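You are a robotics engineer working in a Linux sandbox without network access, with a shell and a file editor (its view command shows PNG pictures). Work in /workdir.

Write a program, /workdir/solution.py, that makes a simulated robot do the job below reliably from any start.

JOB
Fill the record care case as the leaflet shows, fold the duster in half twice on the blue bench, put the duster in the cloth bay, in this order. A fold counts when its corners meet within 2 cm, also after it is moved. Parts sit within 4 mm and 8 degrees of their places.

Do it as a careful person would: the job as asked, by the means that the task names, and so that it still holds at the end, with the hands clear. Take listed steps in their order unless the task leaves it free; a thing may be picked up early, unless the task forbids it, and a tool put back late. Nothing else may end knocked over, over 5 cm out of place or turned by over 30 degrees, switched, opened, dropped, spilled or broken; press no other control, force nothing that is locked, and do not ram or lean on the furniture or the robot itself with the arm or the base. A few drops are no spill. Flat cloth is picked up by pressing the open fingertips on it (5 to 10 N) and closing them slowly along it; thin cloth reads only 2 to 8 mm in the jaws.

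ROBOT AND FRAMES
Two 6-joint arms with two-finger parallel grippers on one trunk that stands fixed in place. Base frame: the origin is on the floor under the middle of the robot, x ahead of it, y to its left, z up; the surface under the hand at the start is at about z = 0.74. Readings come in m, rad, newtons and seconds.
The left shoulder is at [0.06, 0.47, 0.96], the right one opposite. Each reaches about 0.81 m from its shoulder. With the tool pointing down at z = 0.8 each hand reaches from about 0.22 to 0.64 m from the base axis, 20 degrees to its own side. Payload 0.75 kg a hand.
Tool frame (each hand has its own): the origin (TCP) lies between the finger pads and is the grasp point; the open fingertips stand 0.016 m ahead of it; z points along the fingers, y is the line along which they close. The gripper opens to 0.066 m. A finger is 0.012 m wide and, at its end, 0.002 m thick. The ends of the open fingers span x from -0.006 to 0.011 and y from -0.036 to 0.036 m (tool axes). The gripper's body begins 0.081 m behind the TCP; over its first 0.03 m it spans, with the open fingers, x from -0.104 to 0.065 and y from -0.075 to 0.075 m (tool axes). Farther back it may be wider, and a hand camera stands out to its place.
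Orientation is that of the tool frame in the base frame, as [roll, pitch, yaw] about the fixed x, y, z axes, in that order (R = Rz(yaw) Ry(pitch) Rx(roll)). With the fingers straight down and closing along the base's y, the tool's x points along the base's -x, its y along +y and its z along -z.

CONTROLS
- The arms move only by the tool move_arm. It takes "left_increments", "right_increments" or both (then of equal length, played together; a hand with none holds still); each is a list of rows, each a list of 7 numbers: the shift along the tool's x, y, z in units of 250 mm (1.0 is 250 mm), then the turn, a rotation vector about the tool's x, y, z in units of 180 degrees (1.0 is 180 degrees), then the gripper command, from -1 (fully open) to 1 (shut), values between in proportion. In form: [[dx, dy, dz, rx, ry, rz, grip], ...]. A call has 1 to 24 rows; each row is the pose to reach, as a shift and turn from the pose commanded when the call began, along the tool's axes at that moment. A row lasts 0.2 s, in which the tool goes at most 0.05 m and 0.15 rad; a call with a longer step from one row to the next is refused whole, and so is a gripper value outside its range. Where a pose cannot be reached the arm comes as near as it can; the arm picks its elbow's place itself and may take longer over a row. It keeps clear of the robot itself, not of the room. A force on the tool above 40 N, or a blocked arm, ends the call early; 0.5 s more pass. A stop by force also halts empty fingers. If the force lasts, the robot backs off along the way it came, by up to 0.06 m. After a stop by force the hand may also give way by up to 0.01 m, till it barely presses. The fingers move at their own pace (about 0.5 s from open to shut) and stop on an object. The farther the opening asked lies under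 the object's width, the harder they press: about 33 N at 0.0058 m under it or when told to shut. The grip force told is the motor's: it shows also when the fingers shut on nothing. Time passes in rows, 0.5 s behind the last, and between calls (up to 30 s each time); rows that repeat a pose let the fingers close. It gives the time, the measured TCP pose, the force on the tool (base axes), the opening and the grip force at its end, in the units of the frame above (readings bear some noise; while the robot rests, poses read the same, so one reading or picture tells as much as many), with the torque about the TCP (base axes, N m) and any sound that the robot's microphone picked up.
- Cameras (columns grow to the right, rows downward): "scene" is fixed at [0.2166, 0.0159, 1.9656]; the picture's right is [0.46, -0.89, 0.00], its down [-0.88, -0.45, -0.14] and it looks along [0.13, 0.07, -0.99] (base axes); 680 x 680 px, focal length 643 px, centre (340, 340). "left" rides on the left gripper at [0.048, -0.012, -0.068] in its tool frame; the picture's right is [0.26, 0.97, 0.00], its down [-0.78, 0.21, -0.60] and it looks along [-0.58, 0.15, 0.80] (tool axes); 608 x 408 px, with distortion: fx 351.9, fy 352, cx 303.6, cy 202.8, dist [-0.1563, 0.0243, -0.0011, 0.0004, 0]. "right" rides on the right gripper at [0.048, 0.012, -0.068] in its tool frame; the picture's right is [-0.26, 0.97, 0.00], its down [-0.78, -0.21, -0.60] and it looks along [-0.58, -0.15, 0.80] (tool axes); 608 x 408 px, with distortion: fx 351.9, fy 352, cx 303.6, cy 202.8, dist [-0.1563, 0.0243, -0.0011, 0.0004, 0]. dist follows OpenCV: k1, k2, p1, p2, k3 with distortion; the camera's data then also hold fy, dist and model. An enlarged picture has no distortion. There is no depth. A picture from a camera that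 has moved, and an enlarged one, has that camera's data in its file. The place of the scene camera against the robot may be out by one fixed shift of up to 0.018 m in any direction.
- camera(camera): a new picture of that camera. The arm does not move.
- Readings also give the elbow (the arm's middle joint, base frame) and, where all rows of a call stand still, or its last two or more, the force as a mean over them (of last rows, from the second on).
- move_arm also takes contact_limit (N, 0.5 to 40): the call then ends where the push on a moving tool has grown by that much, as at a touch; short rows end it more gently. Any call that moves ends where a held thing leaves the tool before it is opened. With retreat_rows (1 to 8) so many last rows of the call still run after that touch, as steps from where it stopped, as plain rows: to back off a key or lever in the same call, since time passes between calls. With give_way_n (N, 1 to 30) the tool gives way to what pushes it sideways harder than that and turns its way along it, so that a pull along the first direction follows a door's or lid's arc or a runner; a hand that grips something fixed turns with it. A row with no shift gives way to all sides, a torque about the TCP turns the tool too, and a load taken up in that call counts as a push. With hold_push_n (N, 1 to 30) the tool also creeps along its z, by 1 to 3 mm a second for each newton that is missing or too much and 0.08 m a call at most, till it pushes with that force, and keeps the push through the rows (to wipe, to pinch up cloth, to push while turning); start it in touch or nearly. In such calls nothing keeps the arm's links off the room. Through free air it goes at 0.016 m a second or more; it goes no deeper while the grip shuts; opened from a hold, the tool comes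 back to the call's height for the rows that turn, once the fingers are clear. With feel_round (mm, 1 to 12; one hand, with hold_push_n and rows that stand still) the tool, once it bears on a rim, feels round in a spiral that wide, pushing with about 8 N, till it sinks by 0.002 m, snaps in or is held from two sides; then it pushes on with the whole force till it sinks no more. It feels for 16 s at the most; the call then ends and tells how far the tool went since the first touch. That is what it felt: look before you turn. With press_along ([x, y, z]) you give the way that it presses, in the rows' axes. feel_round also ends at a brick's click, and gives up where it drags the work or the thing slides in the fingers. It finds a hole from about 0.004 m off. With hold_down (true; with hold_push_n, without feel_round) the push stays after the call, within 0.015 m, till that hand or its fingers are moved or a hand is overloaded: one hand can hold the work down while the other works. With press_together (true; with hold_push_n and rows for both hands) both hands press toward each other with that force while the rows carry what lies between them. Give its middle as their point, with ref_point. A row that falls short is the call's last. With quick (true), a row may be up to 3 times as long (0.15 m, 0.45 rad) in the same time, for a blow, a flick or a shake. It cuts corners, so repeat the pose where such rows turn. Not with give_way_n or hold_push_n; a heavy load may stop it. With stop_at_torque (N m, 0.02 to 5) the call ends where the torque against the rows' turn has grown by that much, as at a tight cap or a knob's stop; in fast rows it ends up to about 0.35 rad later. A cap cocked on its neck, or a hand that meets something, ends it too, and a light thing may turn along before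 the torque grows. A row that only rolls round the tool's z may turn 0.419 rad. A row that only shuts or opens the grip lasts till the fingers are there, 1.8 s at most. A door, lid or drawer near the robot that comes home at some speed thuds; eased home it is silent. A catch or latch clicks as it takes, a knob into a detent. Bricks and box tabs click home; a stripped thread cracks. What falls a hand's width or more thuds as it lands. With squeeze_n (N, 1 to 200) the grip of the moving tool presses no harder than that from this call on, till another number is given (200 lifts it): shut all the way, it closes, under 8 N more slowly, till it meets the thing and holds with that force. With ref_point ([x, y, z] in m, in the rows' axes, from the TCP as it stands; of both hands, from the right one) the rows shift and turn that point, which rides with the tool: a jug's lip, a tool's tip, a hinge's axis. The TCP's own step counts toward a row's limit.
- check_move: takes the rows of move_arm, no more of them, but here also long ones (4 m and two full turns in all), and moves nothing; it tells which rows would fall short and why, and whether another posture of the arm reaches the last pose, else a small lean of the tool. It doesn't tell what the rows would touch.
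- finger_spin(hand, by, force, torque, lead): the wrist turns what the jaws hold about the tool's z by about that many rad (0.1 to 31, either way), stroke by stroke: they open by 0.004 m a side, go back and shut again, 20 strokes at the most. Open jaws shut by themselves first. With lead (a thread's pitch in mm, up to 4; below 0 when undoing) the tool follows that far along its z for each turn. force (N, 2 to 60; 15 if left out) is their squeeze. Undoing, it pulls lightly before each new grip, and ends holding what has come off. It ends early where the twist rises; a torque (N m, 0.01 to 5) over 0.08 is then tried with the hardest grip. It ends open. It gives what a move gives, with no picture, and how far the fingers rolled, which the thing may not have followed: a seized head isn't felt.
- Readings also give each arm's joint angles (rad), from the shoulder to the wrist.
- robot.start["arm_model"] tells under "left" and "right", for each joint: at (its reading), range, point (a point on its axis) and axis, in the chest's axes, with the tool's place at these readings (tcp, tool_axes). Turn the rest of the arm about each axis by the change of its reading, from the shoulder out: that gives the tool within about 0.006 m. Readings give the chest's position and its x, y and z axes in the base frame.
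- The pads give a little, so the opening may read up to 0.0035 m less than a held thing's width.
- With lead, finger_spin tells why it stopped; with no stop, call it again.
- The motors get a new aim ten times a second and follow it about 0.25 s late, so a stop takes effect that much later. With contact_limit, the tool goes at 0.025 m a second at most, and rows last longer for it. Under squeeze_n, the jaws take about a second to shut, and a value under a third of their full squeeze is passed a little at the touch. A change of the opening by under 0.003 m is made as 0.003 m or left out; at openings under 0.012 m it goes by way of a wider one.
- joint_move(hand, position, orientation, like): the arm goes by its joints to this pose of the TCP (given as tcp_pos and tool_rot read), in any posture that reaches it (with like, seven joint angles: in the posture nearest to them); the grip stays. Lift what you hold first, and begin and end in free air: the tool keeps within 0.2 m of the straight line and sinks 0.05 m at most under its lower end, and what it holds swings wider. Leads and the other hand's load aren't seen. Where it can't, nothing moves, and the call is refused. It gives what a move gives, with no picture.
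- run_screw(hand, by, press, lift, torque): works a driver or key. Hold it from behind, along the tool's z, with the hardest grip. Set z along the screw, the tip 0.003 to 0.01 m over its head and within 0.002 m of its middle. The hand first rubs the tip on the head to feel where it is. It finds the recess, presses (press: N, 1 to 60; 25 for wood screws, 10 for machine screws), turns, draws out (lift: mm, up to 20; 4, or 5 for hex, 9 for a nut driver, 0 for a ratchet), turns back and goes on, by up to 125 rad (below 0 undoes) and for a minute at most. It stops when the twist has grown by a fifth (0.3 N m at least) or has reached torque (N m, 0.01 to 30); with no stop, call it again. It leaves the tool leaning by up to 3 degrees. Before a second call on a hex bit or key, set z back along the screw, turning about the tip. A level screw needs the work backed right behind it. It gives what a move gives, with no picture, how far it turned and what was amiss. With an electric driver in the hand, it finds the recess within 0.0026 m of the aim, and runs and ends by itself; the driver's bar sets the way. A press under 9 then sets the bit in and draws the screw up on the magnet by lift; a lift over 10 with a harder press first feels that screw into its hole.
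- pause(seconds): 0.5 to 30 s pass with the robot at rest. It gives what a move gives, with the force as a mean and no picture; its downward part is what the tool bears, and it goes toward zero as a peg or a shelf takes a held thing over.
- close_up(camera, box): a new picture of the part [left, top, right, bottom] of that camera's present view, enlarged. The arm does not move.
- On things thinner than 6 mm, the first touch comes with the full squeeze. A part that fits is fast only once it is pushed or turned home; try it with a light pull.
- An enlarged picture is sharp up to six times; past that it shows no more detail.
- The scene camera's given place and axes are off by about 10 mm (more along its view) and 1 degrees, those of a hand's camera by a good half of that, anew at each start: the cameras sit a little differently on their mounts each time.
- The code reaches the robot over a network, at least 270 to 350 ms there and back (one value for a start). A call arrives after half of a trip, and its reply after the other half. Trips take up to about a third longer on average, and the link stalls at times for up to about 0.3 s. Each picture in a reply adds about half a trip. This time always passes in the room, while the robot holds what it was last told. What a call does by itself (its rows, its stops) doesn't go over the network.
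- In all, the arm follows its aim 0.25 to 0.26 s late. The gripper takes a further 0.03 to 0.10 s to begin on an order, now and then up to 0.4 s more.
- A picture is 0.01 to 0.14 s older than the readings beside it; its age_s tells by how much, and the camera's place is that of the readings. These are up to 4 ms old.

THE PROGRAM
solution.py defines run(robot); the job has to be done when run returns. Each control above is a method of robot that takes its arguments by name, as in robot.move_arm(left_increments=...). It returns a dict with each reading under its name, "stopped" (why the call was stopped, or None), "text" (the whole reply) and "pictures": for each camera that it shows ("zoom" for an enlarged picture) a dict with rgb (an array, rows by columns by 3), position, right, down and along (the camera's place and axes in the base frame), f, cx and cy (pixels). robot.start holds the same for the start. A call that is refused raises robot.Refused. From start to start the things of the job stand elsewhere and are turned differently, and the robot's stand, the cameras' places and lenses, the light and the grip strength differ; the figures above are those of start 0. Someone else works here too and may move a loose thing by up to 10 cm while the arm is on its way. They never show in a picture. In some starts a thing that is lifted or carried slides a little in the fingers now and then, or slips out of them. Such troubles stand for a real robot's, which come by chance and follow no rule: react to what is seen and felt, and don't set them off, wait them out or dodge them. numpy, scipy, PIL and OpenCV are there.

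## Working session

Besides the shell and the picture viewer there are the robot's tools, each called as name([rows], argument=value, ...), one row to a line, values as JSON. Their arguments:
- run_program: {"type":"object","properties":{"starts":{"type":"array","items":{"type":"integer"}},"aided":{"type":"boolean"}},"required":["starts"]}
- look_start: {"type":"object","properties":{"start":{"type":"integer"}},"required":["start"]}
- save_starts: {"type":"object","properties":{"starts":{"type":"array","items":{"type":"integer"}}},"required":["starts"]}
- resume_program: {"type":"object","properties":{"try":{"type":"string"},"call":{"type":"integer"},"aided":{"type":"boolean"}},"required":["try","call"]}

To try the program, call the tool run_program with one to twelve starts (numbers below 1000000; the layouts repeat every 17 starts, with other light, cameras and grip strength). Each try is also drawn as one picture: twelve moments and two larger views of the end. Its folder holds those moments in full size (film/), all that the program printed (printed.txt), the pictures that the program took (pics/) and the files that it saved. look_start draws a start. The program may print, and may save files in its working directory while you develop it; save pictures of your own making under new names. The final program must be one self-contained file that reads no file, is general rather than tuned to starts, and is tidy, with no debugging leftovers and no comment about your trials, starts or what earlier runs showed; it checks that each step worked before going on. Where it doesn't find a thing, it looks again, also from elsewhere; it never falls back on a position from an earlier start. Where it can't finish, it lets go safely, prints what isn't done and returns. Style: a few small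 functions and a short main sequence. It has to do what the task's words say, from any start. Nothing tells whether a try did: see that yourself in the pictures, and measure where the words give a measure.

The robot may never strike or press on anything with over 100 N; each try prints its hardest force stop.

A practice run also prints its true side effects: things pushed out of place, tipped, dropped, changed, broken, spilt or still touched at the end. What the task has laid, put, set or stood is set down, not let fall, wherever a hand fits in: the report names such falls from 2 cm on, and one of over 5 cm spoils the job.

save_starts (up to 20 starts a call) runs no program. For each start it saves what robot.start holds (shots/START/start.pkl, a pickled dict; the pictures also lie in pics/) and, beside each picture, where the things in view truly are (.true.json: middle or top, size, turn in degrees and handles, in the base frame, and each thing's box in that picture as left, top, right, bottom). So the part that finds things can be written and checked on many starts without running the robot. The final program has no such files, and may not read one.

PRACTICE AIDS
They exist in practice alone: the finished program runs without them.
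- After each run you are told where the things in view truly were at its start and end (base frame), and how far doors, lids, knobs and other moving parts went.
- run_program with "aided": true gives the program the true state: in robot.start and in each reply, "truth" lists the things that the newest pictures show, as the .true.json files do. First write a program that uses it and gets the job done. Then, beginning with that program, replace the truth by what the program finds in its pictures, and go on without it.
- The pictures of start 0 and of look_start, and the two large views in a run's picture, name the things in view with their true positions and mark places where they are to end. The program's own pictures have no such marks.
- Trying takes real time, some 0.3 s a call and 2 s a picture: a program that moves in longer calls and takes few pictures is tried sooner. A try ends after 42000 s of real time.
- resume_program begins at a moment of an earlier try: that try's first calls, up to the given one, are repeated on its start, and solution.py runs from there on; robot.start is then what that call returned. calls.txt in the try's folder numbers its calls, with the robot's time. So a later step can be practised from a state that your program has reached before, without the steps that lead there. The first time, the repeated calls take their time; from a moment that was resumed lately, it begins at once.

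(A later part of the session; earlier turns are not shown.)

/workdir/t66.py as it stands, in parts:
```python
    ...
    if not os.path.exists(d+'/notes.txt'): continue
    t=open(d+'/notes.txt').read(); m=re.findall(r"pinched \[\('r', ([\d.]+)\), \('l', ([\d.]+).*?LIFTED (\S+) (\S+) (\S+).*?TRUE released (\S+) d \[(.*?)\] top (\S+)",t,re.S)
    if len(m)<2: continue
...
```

run_program(starts=[1718,1719,1721,1723,1724,1725,1735,1736,1738,1740,1741,1742], aided=true)

```text
start 1718: the program ran to its end; ended at 402 s after 174 calls; force stops 0; side effects: none; picture: runs/159_start1718/film.png
truly, at the start (base frame, m): wash bottle middle [0.651, -0.145, 0.788], turned -109.0 degrees; stylus fluid bottle middle [0.596, -0.24, 0.771], turned -86.0 degrees; stylus brush middle [0.539, -0.373, 0.761], turned -102.0 degrees; record weight middle [0.619, -0.073, 0.762], turned -94.0 degrees; single adapter middle [0.542, -0.129, 0.754], turned -108.0 degrees; bubble level middle [0.643, -0.209, 0.753], turned -93.0 degrees; record brush middle [0.581, 0.018, 0.755], turned -45.0 degrees; spare stylus pod middle [0.547, -0.258, 0.756], turned -78.0 degrees; duster middle [0.47, 0.271, 0.742], its own corners [[0.301, 0.39, 0.741], [0.341, 0.115, 0.741], [0.637, 0.146, 0.741], [0.594, 0.438, 0.741]], 98% lying open; blue bench top [0.625, 0.1, 0.74], turned -90.0 degrees; cloth bay top [0.4, -0.071, 0.746], turned -90.0 degrees; record care case middle [0.4, -0.155, 0.755], turned -90.0 degrees
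truly, at the end (base frame, m): wash bottle middle [0.651, -0.145, 0.788], turned -109.0 degrees; stylus fluid bottle middle [0.596, -0.24, 0.771], turned -86.0 degrees; stylus brush middle [0.539, -0.373, 0.761], turned -102.0 degrees; record weight middle [0.619, -0.073, 0.762], turned -94.0 degrees; single adapter middle [0.542, -0.129, 0.754], turned -108.0 degrees; bubble level middle [0.643, -0.209, 0.753], turned -93.0 degrees; record brush middle [0.581, 0.018, 0.755], turned -45.0 degrees; spare stylus pod middle [0.547, -0.258, 0.756], turned -78.0 degrees; duster middle [0.344, 0.152, 0.742], its own corners [[0.274, 0.22, 0.741], [0.269, 0.221, 0.743], [0.269, 0.223, 0.742], [0.27, 0.218, 0.741]], 25% lying open; blue bench top [0.625, 0.1, 0.74], turned -90.0 degrees; cloth bay top [0.4, -0.071, 0.746], turned -90.0 degrees

start 1719: the program ran to its end; ended at 385 s after 163 calls; force stops 0; side effects: none; picture: runs/159_start1719/film.png
truly, at the start (base frame, m): wash bottle middle [0.595, -0.103, 0.788], turned -98.0 degrees; stylus fluid bottle middle [0.651, -0.128, 0.771], turned -69.0 degrees; stylus brush middle [0.581, -0.349, 0.761], turned -61.0 degrees; record weight middle [0.64, -0.028, 0.762], turned -97.0 degrees; single adapter middle [0.561, -0.18, 0.754], turned -74.0 degrees; bubble level middle [0.638, -0.187, 0.753], turned -108.0 degrees; record brush middle [0.568, 0.007, 0.755], turned -88.0 degrees; spare stylus pod middle [0.586, -0.261, 0.756], turned -70.0 degrees; duster middle [0.47, 0.271, 0.742], its own corners [[0.301, 0.39, 0.741], [0.341, 0.115, 0.741], [0.637, 0.146, 0.741], [0.594, 0.438, 0.741]], 98% lying open; blue bench top [0.625, 0.1, 0.74], turned -90.0 degrees; cloth bay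 top [0.4, -0.071, 0.746], turned -90.0 degrees
truly, at the end (base frame, m): wash bottle middle [0.595, -0.103, 0.788], turned -98.0 degrees; stylus fluid bottle middle [0.651, -0.128, 0.771], turned -69.0 degrees; stylus brush middle [0.581, -0.349, 0.761], turned -61.0 degrees; record weight middle [0.64, -0.028, 0.762], turned -97.0 degrees; single adapter middle [0.561, -0.18, 0.754], turned -74.0 degrees; bubble level middle [0.638, -0.187, 0.753], turned -108.0 degrees; record brush middle [0.568, 0.007, 0.755], turned -88.0 degrees; spare stylus pod middle [0.586, -0.261, 0.756], turned -70.0 degrees; duster middle [0.343, 0.149, 0.743], its own corners [[0.271, 0.213, 0.741], [0.269, 0.217, 0.743], [0.269, 0.219, 0.742], [0.269, 0.214, 0.742]], 25% lying open; blue bench top [0.625, 0.1, 0.74], turned -90.0 degrees; cloth bay top [0.4, -0.071, 0.746], turned -90.0 degrees

start 1721: the program ran to its end; ended at 390 s after 169 calls; force stops 0; side effects: none; picture: runs/159_start1721/film.png
truly, at the start (base frame, m): wash bottle middle [0.652, -0.155, 0.788], turned -71.0 degrees; stylus fluid bottle middle [0.707, -0.162, 0.771], turned -68.0 degrees; stylus brush middle [0.587, -0.321, 0.761], turned -76.0 degrees; record weight middle [0.635, -0.061, 0.762], turned -55.0 degrees; single adapter middle [0.554, -0.172, 0.754], turned -95.0 degrees; bubble level middle [0.549, -0.273, 0.753], turned -105.0 degrees; record brush middle [0.542, -0.004, 0.755], turned -98.0 degrees; spare stylus pod middle [0.631, -0.255, 0.756], turned -56.0 degrees; duster middle [0.47, 0.271, 0.742], its own corners [[0.301, 0.39, 0.741], [0.341, 0.115, 0.741], [0.637, 0.146, 0.741], [0.594, 0.439, 0.741]], 98% lying open; blue bench top [0.625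, 0.1, 0.74], turned -90.0 degrees; cloth bay top [0.4, -0.071, 0.746], turned -90.0 degrees; record care case middle [0.4, -0.155, 0.755], turned -90.0 degrees
truly, at the end (base frame, m): wash bottle middle [0.652, -0.155, 0.788], turned -71.0 degrees; stylus fluid bottle middle [0.707, -0.162, 0.771], turned -68.0 degrees; stylus brush middle [0.587, -0.321, 0.761], turned -76.0 degrees; record weight middle [0.635, -0.061, 0.762], turned -55.0 degrees; single adapter middle [0.554, -0.172, 0.754], turned -95.0 degrees; bubble level middle [0.549, -0.273, 0.753], turned -105.0 degrees; record brush middle [0.542, -0.004, 0.755], turned -98.0 degrees; spare stylus pod middle [0.631, -0.255, 0.756], turned -56.0 degrees; duster middle [0.346, 0.154, 0.743], its own corners [[0.274, 0.217, 0.741], [0.284, 0.232, 0.742], [0.286, 0.235, 0.741], [0.258, 0.204, 0.741]], 29% lying open; blue bench top [0.625, 0.1, 0.74], turned -90.0 degrees; cloth bay top [0.4, -0.071, 0.746], turned -90.0 degrees

start 1723: the program ran to its end; ended at 407 s after 168 calls; force stops 0; side effects: none; picture: runs/159_start1723/film.png
truly, at the start (base frame, m): wash bottle middle [0.654, -0.119, 0.788], turned -104.0 degrees; stylus fluid bottle middle [0.691, -0.204, 0.771], turned -108.0 degrees; stylus brush middle [0.551, -0.305, 0.761], turned -102.0 degrees; record weight middle [0.633, -0.049, 0.762], turned -87.0 degrees; single adapter middle [0.566, -0.147, 0.754], turned -69.0 degrees; bubble level middle [0.608, -0.239, 0.753], turned -111.0 degrees; record brush middle [0.545, -0.042, 0.755], turned -100.0 degrees; spare stylus pod middle [0.548, -0.225, 0.756], turned -54.0 degrees; duster middle [0.47, 0.271, 0.742], its own corners [[0.301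, 0.39, 0.741], [0.341, 0.115, 0.741], [0.637, 0.146, 0.741], [0.594, 0.438, 0.741]], 98% lying open; blue bench top [0.625, 0.1, 0.74], turned -90.0 degrees; cloth bay top [0.4, -0.071, 0.746], turned -90.0 degrees; record care case middle [0.4, -0.155, 0.755], turned -90.0 degrees
truly, at the end (base frame, m): wash bottle middle [0.654, -0.119, 0.788], turned -104.0 degrees; stylus fluid bottle middle [0.691, -0.204, 0.771], turned -108.0 degrees; stylus brush middle [0.551, -0.305, 0.761], turned -102.0 degrees; record weight middle [0.633, -0.049, 0.762], turned -87.0 degrees; single adapter middle [0.566, -0.147, 0.754], turned -69.0 degrees; bubble level middle [0.608, -0.239, 0.753], turned -111.0 degrees; record brush middle [0.545, -0.042, 0.755], turned -100.0 degrees; spare stylus pod middle [0.548, -0.225, 0.756], turned -54.0 degrees; duster middle [0.34, 0.129, 0.744], its own corners [[0.273, 0.205, 0.741], [0.28, 0.219, 0.741], [0.228, 0.127, 0.74], [0.232, 0.112, 0.74]], 32% lying open; blue bench top [0.625, 0.1, 0.74], turned -90.0 degrees; cloth bay top [0.4, -0.071, 0.746], turned -90.0 degrees

start 1724: the program ran to its end; ended at 389 s after 170 calls; force stops 0; side effects: none; picture: runs/159_start1724/film.png
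truly, at the start (base frame, m): wash bottle middle [0.683, -0.301, 0.788], turned -70.0 degrees; stylus fluid bottle middle [0.623, -0.301, 0.771], turned -59.0 degrees; stylus brush middle [0.65, -0.492, 0.761], turned -99.0 degrees; record weight middle [0.635, -0.212, 0.762], turned -78.0 degrees; single adapter middle [0.541, -0.311, 0.754], turned -95.0 degrees; bubble level middle [0.613, -0.451, 0.753], turned -89.0 degrees; record brush middle [0.543, -0.22, 0.755], turned -88.0 degrees; spare stylus pod middle [0.684, -0.413, 0.756], turned -61.0 degrees; duster middle [0.47, 0.071, 0.742], its own corners [[0.301, 0.19, 0.741], [0.341, -0.085, 0.741], [0.637, -0.054, 0.741], [0.594, 0.238, 0.741]], 98% lying open; blue bench top [0.625, -0.1, 0.74], turned -90.0 degrees; cloth bay top [0.4, -0.271, 0.746], turned -90.0 degrees; record care case middle [0.4, -0.355, 0.755], turned -90.0 degrees
truly, at the end (base frame, m): wash bottle middle [0.683, -0.301, 0.788], turned -70.0 degrees; stylus fluid bottle middle [0.623, -0.301, 0.771], turned -59.0 degrees; stylus brush middle [0.65, -0.492, 0.761], turned -99.0 degrees; record weight middle [0.635, -0.212, 0.762], turned -78.0 degrees; single adapter middle [0.541, -0.311, 0.754], turned -95.0 degrees; bubble level middle [0.613, -0.451, 0.753], turned -89.0 degrees; record brush middle [0.543, -0.22, 0.755], turned -88.0 degrees; spare stylus pod middle [0.684, -0.413, 0.756], turned -61.0 degrees; duster middle [0.352, 0.142, 0.742], its own corners [[0.283, 0.21, 0.741], [0.286, 0.217, 0.743], [0.276, 0.211, 0.743], [0.272, 0.203, 0.741]], 28% lying open; blue bench top [0.625, -0.1, 0.74], turned -90.0 degrees; cloth bay top [0.4, -0.271, 0.746], turned -90.0 degrees; record care case middle [0.4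, -0.355, 0.755], turned -90.0 degrees

start 1725: the program ran to its end; ended at 410 s after 169 calls; force stops 1, the hardest at 40 N; side effects: none; picture: runs/159_start1725/film.png
truly, at the start (base frame, m): wash bottle middle [0.616, -0.141, 0.788], turned -70.0 degrees; stylus fluid bottle middle [0.6, -0.244, 0.771], turned -57.0 degrees; stylus brush middle [0.507, -0.371, 0.761], turned -93.0 degrees; record weight middle [0.55, -0.088, 0.762], turned -85.0 degrees; single adapter middle [0.551, -0.167, 0.754], turned -82.0 degrees; bubble level middle [0.548, -0.248, 0.753], turned -85.0 degrees; record brush middle [0.567, 0.009, 0.755], turned -91.0 degrees; spare stylus pod middle [0.62, -0.322, 0.756], turned -108.0 degrees; duster middle [0.47, 0.271, 0.742], its own corners [[0.301, 0.39, 0.741], [0.341, 0.115, 0.741], [0.637, 0.146, 0.741], [0.594, 0.439, 0.741]], 98% lying open; blue bench top [0.625, 0.1, 0.74], turned -90.0 degrees; cloth bay top [0.4, -0.071, 0.746], turned -90.0 degrees; record care case middle [0.4, -0.155, 0.755], turned -90.0 degrees
truly, at the end (base frame, m): wash bottle middle [0.616, -0.141, 0.788], turned -70.0 degrees; stylus fluid bottle middle [0.6, -0.244, 0.771], turned -57.0 degrees; stylus brush middle [0.507, -0.371, 0.761], turned -93.0 degrees; record weight middle [0.55, -0.088, 0.762], turned -85.0 degrees; single adapter middle [0.551, -0.167, 0.754], turned -82.0 degrees; bubble level middle [0.548, -0.248, 0.753], turned -85.0 degrees; record brush middle [0.567, 0.009, 0.755], turned -91.0 degrees; spare stylus pod middle [0.62, -0.322, 0.756], turned -108.0 degrees; duster middle [0.336, 0.14, 0.743], its own corners [[0.269, 0.22, 0.741], [0.277, 0.22, 0.742], [0.228, 0.155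, 0.741], [0.231, 0.147, 0.735]], 31% lying open; blue bench top [0.625, 0.1, 0.74], turned -90.0 degrees; cloth bay top [0.4, -0.071, 0.746], turned -90.0 degrees

start 1735: the program ran to its end; ended at 360 s after 165 calls; force stops 0; side effects: none; picture: runs/159_start1735/film.png
truly, at the start (base frame, m): wash bottle middle [0.651, -0.145, 0.788], turned -109.0 degrees; stylus fluid bottle middle [0.596, -0.24, 0.771], turned -86.0 degrees; stylus brush middle [0.539, -0.373, 0.761], turned -102.0 degrees; record weight middle [0.619, -0.073, 0.762], turned -94.0 degrees; single adapter middle [0.542, -0.129, 0.754], turned -108.0 degrees; bubble level middle [0.643, -0.209, 0.753], turned -93.0 degrees; record brush middle [0.581, 0.018, 0.755], turned -45.0 degrees; spare stylus pod middle [0.547, -0.258, 0.756], turned -78.0 degrees; duster middle [0.47, 0.271, 0.742], its own corners [[0.301, 0.39, 0.741], [0.341, 0.115, 0.741], [0.637, 0.146, 0.741], [0.594, 0.438, 0.741]], 98% lying open; blue bench top [0.625, 0.1, 0.74], turned -90.0 degrees; cloth bay top [0.4, -0.071, 0.746], turned -90.0 degrees; record care case middle [0.4, -0.155, 0.755], turned -90.0 degrees
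truly, at the end (base frame, m): wash bottle middle [0.651, -0.145, 0.788], turned -109.0 degrees; stylus fluid bottle middle [0.596, -0.24, 0.771], turned -86.0 degrees; stylus brush middle [0.539, -0.373, 0.761], turned -102.0 degrees; record weight middle [0.619, -0.073, 0.762], turned -94.0 degrees; single adapter middle [0.542, -0.129, 0.754], turned -108.0 degrees; bubble level middle [0.643, -0.209, 0.753], turned -93.0 degrees; record brush middle [0.581, 0.018, 0.755], turned -45.0 degrees; spare stylus pod middle [0.547, -0.258, 0.756], turned -78.0 degrees; duster middle [0.344, 0.157, 0.743], its own corners [[0.275, 0.21, 0.741], [0.268, 0.234, 0.741], [0.269, 0.239, 0.741], [0.271, 0.204, 0.741]], 28% lying open; blue bench top [0.625, 0.1, 0.74], turned -90.0 degrees; cloth bay top [0.4, -0.071, 0.746], turned -90.0 degrees

start 1736: the program ran to its end; ended at 401 s after 171 calls; force stops 0; side effects: none; picture: runs/159_start1736/film.png
truly, at the start (base frame, m): wash bottle middle [0.595, -0.103, 0.788], turned -98.0 degrees; stylus fluid bottle middle [0.651, -0.128, 0.771], turned -69.0 degrees; stylus brush middle [0.581, -0.349, 0.761], turned -61.0 degrees; record weight middle [0.64, -0.028, 0.762], turned -97.0 degrees; single adapter middle [0.561, -0.18, 0.754], turned -74.0 degrees; bubble level middle [0.638, -0.187, 0.753], turned -108.0 degrees; record brush middle [0.568, 0.007, 0.755], turned -88.0 degrees; spare stylus pod middle [0.586, -0.261, 0.756], turned -70.0 degrees; duster middle [0.47, 0.271, 0.742], its own corners [[0.301, 0.39, 0.741], [0.341, 0.115, 0.741], [0.637, 0.146, 0.741], [0.594, 0.438, 0.741]], 98% lying open; blue bench top [0.625, 0.1, 0.74], turned -90.0 degrees; cloth bay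 top [0.4, -0.071, 0.746], turned -90.0 degrees; record care case middle [0.4, -0.155, 0.755], turned -90.0 degrees
truly, at the end (base frame, m): wash bottle middle [0.595, -0.103, 0.788], turned -98.0 degrees; stylus fluid bottle middle [0.651, -0.128, 0.771], turned -69.0 degrees; stylus brush middle [0.581, -0.349, 0.761], turned -61.0 degrees; record weight middle [0.64, -0.028, 0.762], turned -97.0 degrees; single adapter middle [0.561, -0.18, 0.754], turned -74.0 degrees; bubble level middle [0.638, -0.187, 0.753], turned -108.0 degrees; record brush middle [0.568, 0.007, 0.755], turned -88.0 degrees; spare stylus pod middle [0.586, -0.261, 0.756], turned -70.0 degrees; duster middle [0.353, 0.153, 0.743], its own corners [[0.277, 0.214, 0.741], [0.286, 0.224, 0.743], [0.272, 0.218, 0.742], [0.272, 0.211, 0.741]], 27% lying open; blue bench top [0.625, 0.1, 0.74], turned -90.0 degrees; cloth bay top [0.4, -0.071, 0.746], turned -90.0 degrees

start 1738: the program ran to its end; ended at 384 s after 164 calls; force stops 0; side effects: none; picture: runs/159_start1738/film.png
truly, at the start (base frame, m): wash bottle middle [0.652, -0.155, 0.788], turned -71.0 degrees; stylus fluid bottle middle [0.706, -0.163, 0.771], turned -68.0 degrees; stylus brush middle [0.587, -0.321, 0.761], turned -76.0 degrees; record weight middle [0.635, -0.062, 0.762], turned -55.0 degrees; single adapter middle [0.554, -0.172, 0.754], turned -95.0 degrees; bubble level middle [0.549, -0.273, 0.753], turned -105.0 degrees; record brush middle [0.542, -0.004, 0.755], turned -98.0 degrees; spare stylus pod middle [0.63, -0.255, 0.756], turned -56.0 degrees; duster middle [0.47, 0.271, 0.742], its own corners [[0.301, 0.39, 0.741], [0.341, 0.115, 0.741], [0.637, 0.146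, 0.741], [0.594, 0.438, 0.741]], 98% lying open; blue bench top [0.625, 0.1, 0.74], turned -90.0 degrees; cloth bay top [0.4, -0.071, 0.746], turned -90.0 degrees; record care case middle [0.4, -0.155, 0.755], turned -90.0 degrees
truly, at the end (base frame, m): wash bottle middle [0.652, -0.155, 0.788], turned -71.0 degrees; stylus fluid bottle middle [0.706, -0.163, 0.771], turned -68.0 degrees; stylus brush middle [0.587, -0.321, 0.761], turned -76.0 degrees; record weight middle [0.635, -0.062, 0.762], turned -55.0 degrees; single adapter middle [0.554, -0.172, 0.754], turned -95.0 degrees; bubble level middle [0.549, -0.273, 0.753], turned -105.0 degrees; record brush middle [0.542, -0.004, 0.755], turned -98.0 degrees; spare stylus pod middle [0.63, -0.255, 0.756], turned -56.0 degrees; duster middle [0.342, 0.151, 0.742], its own corners [[0.267, 0.217, 0.741], [0.264, 0.212, 0.744], [0.264, 0.215, 0.742], [0.265, 0.214, 0.741]], 26% lying open; blue bench top [0.625, 0.1, 0.74], turned -90.0 degrees; cloth bay top [0.4, -0.071, 0.746], turned -90.0 degrees

start 1740: the program ran to its end; ended at 385 s after 169 calls; force stops 0; side effects: none; picture: runs/159_start1740/film.png
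truly, at the start (base frame, m): wash bottle middle [0.654, -0.119, 0.788], turned -104.0 degrees; stylus fluid bottle middle [0.691, -0.203, 0.771], turned -108.0 degrees; stylus brush middle [0.551, -0.305, 0.761], turned -102.0 degrees; record weight middle [0.633, -0.048, 0.762], turned -87.0 degrees; single adapter middle [0.566, -0.146, 0.754], turned -69.0 degrees; bubble level middle [0.608, -0.239, 0.753], turned -111.0 degrees; record brush middle [0.546, -0.042, 0.755], turned -100.0 degrees; spare stylus pod middle [0.548, -0.225, 0.756], turned -54.0 degrees; duster middle [0.47, 0.271, 0.742], its own corners [[0.301, 0.39, 0.741], [0.341, 0.115, 0.741], [0.637, 0.146, 0.741], [0.594, 0.439, 0.741]], 98% lying open; blue bench top [0.625, 0.1, 0.74], turned -90.0 degrees; cloth bay top [0.4, -0.071, 0.746], turned -90.0 degrees; record care case middle [0.4, -0.155, 0.755], turned -90.0 degrees
truly, at the end (base frame, m): wash bottle middle [0.654, -0.119, 0.788], turned -104.0 degrees; stylus fluid bottle middle [0.691, -0.203, 0.771], turned -108.0 degrees; stylus brush middle [0.551, -0.305, 0.761], turned -102.0 degrees; record weight middle [0.633, -0.048, 0.762], turned -87.0 degrees; single adapter middle [0.566, -0.146, 0.754], turned -69.0 degrees; bubble level middle [0.608, -0.239, 0.753], turned -111.0 degrees; record brush middle [0.546, -0.042, 0.755], turned -100.0 degrees; spare stylus pod middle [0.548, -0.225, 0.756], turned -54.0 degrees; duster middle [0.339, 0.155, 0.742], its own corners [[0.27, 0.223, 0.741], [0.267, 0.223, 0.744], [0.266, 0.226, 0.742], [0.267, 0.222, 0.741]], 27% lying open; blue bench top [0.625, 0.1, 0.74], turned -90.0 degrees; cloth bay top [0.4, -0.071, 0.746], turned -90.0 degrees

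start 1741: the program ran to its end; ended at 414 s after 168 calls; force stops 0; side effects: none; picture: runs/159_start1741/film.png
truly, at the start (base frame, m): wash bottle middle [0.683, -0.301, 0.788], turned -70.0 degrees; stylus fluid bottle middle [0.623, -0.301, 0.771], turned -59.0 degrees; stylus brush middle [0.65, -0.492, 0.761], turned -99.0 degrees; record weight middle [0.635, -0.212, 0.762], turned -78.0 degrees; single adapter middle [0.541, -0.311, 0.754], turned -95.0 degrees; bubble level middle [0.613, -0.451, 0.753], turned -89.0 degrees; record brush middle [0.543, -0.22, 0.755], turned -88.0 degrees; spare stylus pod middle [0.684, -0.413, 0.756], turned -61.0 degrees; duster middle [0.47, 0.071, 0.742], its own corners [[0.301, 0.19, 0.741], [0.341, -0.085, 0.741], [0.637, -0.054, 0.741], [0.594, 0.238, 0.741]], 98% lying open; blue bench top [0.625, -0.1, 0.74], turned -90.0 degrees; cloth bay top [0.4, -0.271, 0.746], turned -90.0 degrees; record care case middle [0.4, -0.355, 0.755], turned -90.0 degrees
truly, at the end (base frame, m): wash bottle middle [0.683, -0.301, 0.788], turned -70.0 degrees; stylus fluid bottle middle [0.623, -0.301, 0.771], turned -59.0 degrees; stylus brush middle [0.65, -0.492, 0.761], turned -99.0 degrees; record weight middle [0.635, -0.212, 0.762], turned -78.0 degrees; single adapter middle [0.541, -0.311, 0.754], turned -95.0 degrees; bubble level middle [0.613, -0.451, 0.753], turned -89.0 degrees; record brush middle [0.543, -0.22, 0.755], turned -88.0 degrees; spare stylus pod middle [0.684, -0.413, 0.756], turned -61.0 degrees; duster middle [0.342, 0.145, 0.742], its own corners [[0.269, 0.211, 0.741], [0.266, 0.209, 0.744], [0.265, 0.21, 0.742], [0.266, 0.209, 0.741]], 26% lying open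; blue bench top [0.625, -0.1, 0.74], turned -90.0 degrees; cloth bay top [0.4, -0.271, 0.746], turned -90.0 degrees

start 1742: the program ran to its end; ended at 405 s after 171 calls; force stops 0; side effects: none; picture: runs/159_start1742/film.png
truly, at the start (base frame, m): wash bottle middle [0.616, -0.142, 0.788], turned -70.0 degrees; stylus fluid bottle middle [0.6, -0.244, 0.771], turned -57.0 degrees; stylus brush middle [0.507, -0.371, 0.761], turned -93.0 degrees; record weight middle [0.55, -0.088, 0.762], turned -85.0 degrees; single adapter middle [0.551, -0.167, 0.754], turned -82.0 degrees; bubble level middle [0.548, -0.248, 0.753], turned -85.0 degrees; record brush middle [0.567, 0.009, 0.755], turned -91.0 degrees; spare stylus pod middle [0.62, -0.322, 0.756], turned -108.0 degrees; duster middle [0.47, 0.271, 0.742], its own corners [[0.301, 0.39, 0.741], [0.341, 0.115, 0.741], [0.637, 0.146, 0.741], [0.594, 0.438, 0.741]], 98% lying open; blue bench top [0.625, 0.1, 0.74], turned -90.0 degrees; cloth bay top [0.4, -0.071, 0.746], turned -90.0 degrees; record care case middle [0.4, -0.155, 0.755], turned -90.0 degrees
truly, at the end (base frame, m): wash bottle middle [0.616, -0.142, 0.788], turned -70.0 degrees; stylus fluid bottle middle [0.6, -0.244, 0.771], turned -57.0 degrees; stylus brush middle [0.507, -0.371, 0.761], turned -93.0 degrees; record weight middle [0.55, -0.088, 0.762], turned -85.0 degrees; single adapter middle [0.551, -0.167, 0.754], turned -82.0 degrees; bubble level middle [0.548, -0.248, 0.753], turned -85.0 degrees; record brush middle [0.567, 0.009, 0.755], turned -91.0 degrees; spare stylus pod middle [0.62, -0.322, 0.756], turned -108.0 degrees; duster middle [0.342, 0.149, 0.747], its own corners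 [[0.273, 0.209, 0.741], [0.269, 0.216, 0.744], [0.269, 0.219, 0.742], [0.272, 0.213, 0.741]], 24% lying open; blue bench top [0.625, 0.1, 0.74], turned -90.0 degrees; cloth bay top [0.4, -0.071, 0.746], turned -90.0 degrees
```

```bash
cd /workdir; for d in runs/159_*; do echo "== $d"; grep -E "VARIANT|PEEK|TRUE|pinched|RETRY" $d/notes.txt | tail -6 | sed -E 's/^\[[0-9]+ [0-9]+\] //; s/TRUE released//' | cut -c1-110; done
```

```text
== runs/159_start1718
 [[186,366,2],[-113,366,1],[-112,368,1],[187,363,1]] d [299 298   3   2 300 299] top 0.749
VARIANT 0
PEEK wave [('l', 37.4, 1)] far [177,364] [0,-1] near [-102,366] [1,2] 0.761
pinched [('r', 2.3), ('l', 3.2)]
PEEK shut [('l', 3.2, -2)] far [169,356] [2,-1] near [-94,363] [-1,1] 0.764
 [[-126,375,1],[-131,376,3],[-131,378,2],[-130,373,1]] d [5 6 4 2 4 5] top 0.755
== runs/159_start1719
 [[179,375,2],[-120,372,1],[-119,372,1],[180,372,1]] d [299 298   3   1 300 299] top 0.75
VARIANT 1
PEEK wave [('l', 42.5, -1)] far [169,373] [1,-2] near [-113,372] [1,1] 0.759
pinched [('r', 2.0), ('l', 3.1)]
PEEK shut [('l', 3.1, -3)] far [162,363] [1,-2] near [-100,374] [0,1] 0.764
 [[-129,368,1],[-131,372,3],[-131,374,2],[-131,369,2]] d [5 6 2 2 3 5] top 0.758
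== runs/159_start1721
 [[181,372,2],[-117,367,1],[-117,369,1],[182,369,1]] d [298 298   3   2 299 299] top 0.748
VARIANT 0
PEEK wave [('l', 38.6, 0)] far [173,365] [2,-2] near [-104,370] [1,2] 0.762
pinched [('r', 2.2), ('l', 2.7)]
PEEK shut [('l', 2.7, -2)] far [163,362] [13,-10] near [-86,382] [1,1] 0.767
 [[-126,372,1],[-116,387,2],[-114,390,1],[-142,359,1]] d [18 22 21  4 38 42] top 0.757
== runs/159_start1723
 [[181,376,2],[-117,368,1],[-118,366,1],[181,373,1]] d [298 299   3   2 298 299] top 0.752
VARIANT 0
PEEK wave [('l', 38.4, -1)] far [175,367] [-1,-1] near [-101,372] [-2,-1] 0.76
pinched [('r', 2.2), ('l', 9.5)]
PEEK shut [('l', 9.5, -2)] far [164,354] [2,1] near [-89,377] [-4,-2] 0.764
 [[-127,360,1],[-120,374,1],[-172,282,0],[-168,267,0]] d [ 16  90 102 106 117  16] top 0.77
== runs/159_start1724
 [[187,559,2],[-112,558,1],[-114,556,1],[185,557,1]] d [299 301   3   3 297 299] top 0.753
VARIANT 1
PEEK wave [('l', 40.1, -3)] far [180,553] [-2,-1] near [-100,559] [-3,0] 0.761
pinched [('r', 2.4), ('l', 2.4)]
PEEK shut [('l', 2.4, -2)] far [168,551] [0,-1] near [-82,568] [-5,-2] 0.766
 [[-117,565,1],[-114,572,3],[-124,566,3],[-128,558,1]] d [ 8  7 13 12 20  9] top 0.76
== runs/159_start1725
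 [[180,374,2],[-117,365,1],[-118,365,1],[181,371,1]] d [297 298   3   1 298 299] top 0.749
VARIANT 0
PEEK wave [('l', 36.4, 0)] far [172,371] [1,-3] near [-105,366] [-1,0] 0.762
pinched [('r', 2.2), ('l', 10.8)]
PEEK shut [('l', 10.8, -1)] far [167,351] [1,0] near [-90,374] [-5,-1] 0.765
 [[-131,375,1],[-123,375,2],[-172,310,1],[-169,302,-5]] d [ 8 77 83 81 87 10] top 0.766
== runs/159_start1735
 [[183,374,2],[-115,370,1],[-116,369,1],[182,373,1]] d [298 299   2   1 297 298] top 0.752
VARIANT 0
PEEK wave [('l', 39.2, -2)] far [176,369] [-1,0] near [-102,370] [-1,0] 0.761
pinched [('r', 2.1), ('l', 3.2)]
PEEK shut [('l', 3.2, -1)] far [164,359] [1,0] near [-96,382] [-2,0] 0.763
 [[-125,365,1],[-132,389,1],[-131,394,1],[-129,359,1]] d [25 30  7  5 30 35] top 0.762
== runs/159_start1736
 [[186,380,2],[-112,370,2],[-113,371,1],[186,379,1]] d [298 299   1   2 298 299] top 0.75
VARIANT 0
PEEK wave [('l', 37.9, 0)] far [179,375] [-1,0] near [-100,371] [-2,0] 0.761
pinched [('r', 1.8), ('l', 3.3)]
PEEK shut [('l', 3.3, -2)] far [171,367] [0,0] near [-76,377] [-15,-7] 0.769
 [[-123,369,1],[-114,379,3],[-128,373,2],[-128,366,1]] d [14  6  6 15 19  7] top 0.757
== runs/159_start1738
 [[183,373,2],[-115,370,1],[-117,369,1],[181,372,1]] d [298 300   2   2 296 298] top 0.751
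VARIANT 1
PEEK wave [('l', 42.5, -2)] far [176,370] [-2,0] near [-105,370] [-2,-1] 0.759
pinched [('r', 2.5), ('l', 3.5)]
PEEK shut [('l', 3.5, -2)] far [165,371] [-1,-1] near [-99,371] [-2,0] 0.764
 [[-133,372,1],[-136,367,4],[-136,370,2],[-135,369,1]] d [7 4 4 4 4 2] top 0.751
== runs/159_start1740
 [[181,372,2],[-117,370,2],[-117,371,1],[181,370,1]] d [298 298   2   1 298 298] top 0.749
VARIANT 1
PEEK wave [('l', 40.6, 0)] far [172,372] [0,-1] near [-108,372] [-1,1] 0.76
pinched [('r', 2.2), ('l', 3.2)]
PEEK shut [('l', 3.2, -2)] far [164,354] [2,-1] near [-92,381] [-6,-1] 0.763
 [[-130,378,1],[-133,378,4],[-134,381,2],[-133,377,1]] d [4 5 3 4 3 4] top 0.754
== runs/159_start1741
 [[178,569,2],[-119,558,1],[-122,554,1],[177,568,1]] d [297 300   2   5 296 299] top 0.753
VARIANT 1
PEEK wave [('l', 42.6, -3)] far [173,563] [-2,0] near [-108,560] [-3,-3] 0.76
pinched [('r', 2.2), ('l', 3.4)]
PEEK shut [('l', 3.4, -1)] far [163,562] [0,0] near [-100,563] [-3,-2] 0.764
 [[-131,566,1],[-134,564,4],[-135,565,2],[-134,564,1]] d [5 4 4 2 3 2] top 0.752
== runs/159_start1742
 [[182,372,2],[-117,372,1],[-118,369,1],[181,370,1]] d [299 300   2   3 298 299] top 0.753
VARIANT 1
PEEK wave [('l', 40.3, -1)] far [176,366] [-1,-1] near [-106,373] [-1,-2] 0.759
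pinched [('r', 1.7), ('l', 3.0)]
PEEK shut [('l', 3.0, 0)] far [167,363] [-1,0] near [-96,372] [-3,0] 0.763
 [[-127,364,1],[-131,371,4],[-131,374,2],[-128,368,1]] d [ 9 11  4  4  5  7] top 0.769
```

```bash
cd /workdir; cat pk.py pj.py; grep -E "PEEK" runs/159_start17{19,21,23,25,38,41}/notes.txt | cut -c1-70; ls runs/159_start1723/pics | tail -30 | grep png
```

```text
# pk.py cols height run:n,n ... : montage of the pictures of calls n (harness numbering)
import sys
from tools import *
ims=[];lab=[];H=int(sys.argv[2])
for a in sys.argv[3:]:
    r,ns=a.split(':'); d=rd(r)[-1]; D=load(d); allv=[v['n'] for v in D['views']]
    calls=[l['n'] for l in D['log'] if l['call'] in ('camera','close_up')]
    fs=sorted([f for f in glob.glob(d+'/pics/*.png') if not os.path.basename(f).startswith('000')],key=lambda f:int(os.path.basename(f).split('_')[0]))
    for n in ns.split(','):
        sel=[c for c in calls if int(n.split('-')[0])<=c<=int(n.split('-')[-1])] if '-' in n else [max(c for c in calls if c<=int(n))]
        for c in sel:
            im=cv2.imread(fs[calls.index(c)-len(calls)])[...,::-1]; ims.append(cv2.resize(im,(H*im.shape[1]//im.shape[0],H),interpolation=cv2.INTER_AREA)); lab.append('%s:%d'%(r[:3],c))
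mont(ims,int(sys.argv[1]),'v/a.png',labels=lab,scale=1)
# pj.py cols run:n,n ... : enlarged jaws region of hand pictures, upright
import sys
from tools import *
ims=[];lab=[]
for a in sys.argv[2:]:
    r,ns=a.split(':'); d=rd(r)[-1]
    for n in eval(ns+','):
        im=view(d,n).rgb[40:230,215:485][::-1,::-1]; ims.append(cv2.resize(np.clip(im*1.25,0,255).astype(np.uint8),None,fx=1.4,fy=1.4,interpolation=cv2.INTER_CUBIC)); lab.append('%s:%d'%(r[9:],n))
mont(ims,int(sys.argv[1]),'v/a.png',labels=lab,scale=1)
runs/159_start1719/notes.txt:[127 309] PEEK wave [('l', 42.5, -1)] far
runs/159_start1719/notes.txt:[147 341] PEEK shut [('l', 3.1, -3)] far 
runs/159_start1721/notes.txt:[131 311] PEEK wave [('l', 38.6, 0)] far 
runs/159_start1721/notes.txt:[154 344] PEEK shut [('l', 2.7, -2)] far 
runs/159_start1723/notes.txt:[130 318] PEEK wave [('l', 38.4, -1)] far
runs/159_start1723/notes.txt:[152 352] PEEK shut [('l', 9.5, -2)] far 
runs/159_start1725/notes.txt:[132 321] PEEK wave [('l', 36.4, 0)] far 
runs/159_start1725/notes.txt:[153 359] PEEK shut [('l', 10.8, -1)] far
runs/159_start1738/notes.txt:[127 308] PEEK wave [('l', 42.5, -2)] far
runs/159_start1738/notes.txt:[148 340] PEEK shut [('l', 3.5, -2)] far 
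runs/159_start1741/notes.txt:[130 328] PEEK wave [('l', 42.6, -3)] far
runs/159_start1741/notes.txt:[152 362] PEEK shut [('l', 3.4, -1)] far 
114_zoom.png
115_zoom.png
117_scene.png
134_zoom.png
135_scene.png
138_left.png
148_scene.png
159_scene.png
160_left.png
180_zoom.png
181_zoom.png
183_scene.png
184_left.png
186_scene.png
202_zoom.png
```

```bash
cd /workdir && python3 pj.py 4 159_start1719:127,147 159_start1738:127,148 159_start1721:131,154 159_start1723:130,152 159_start1725:132,153 159_start1741:130,152
```

```text
(no output)
```

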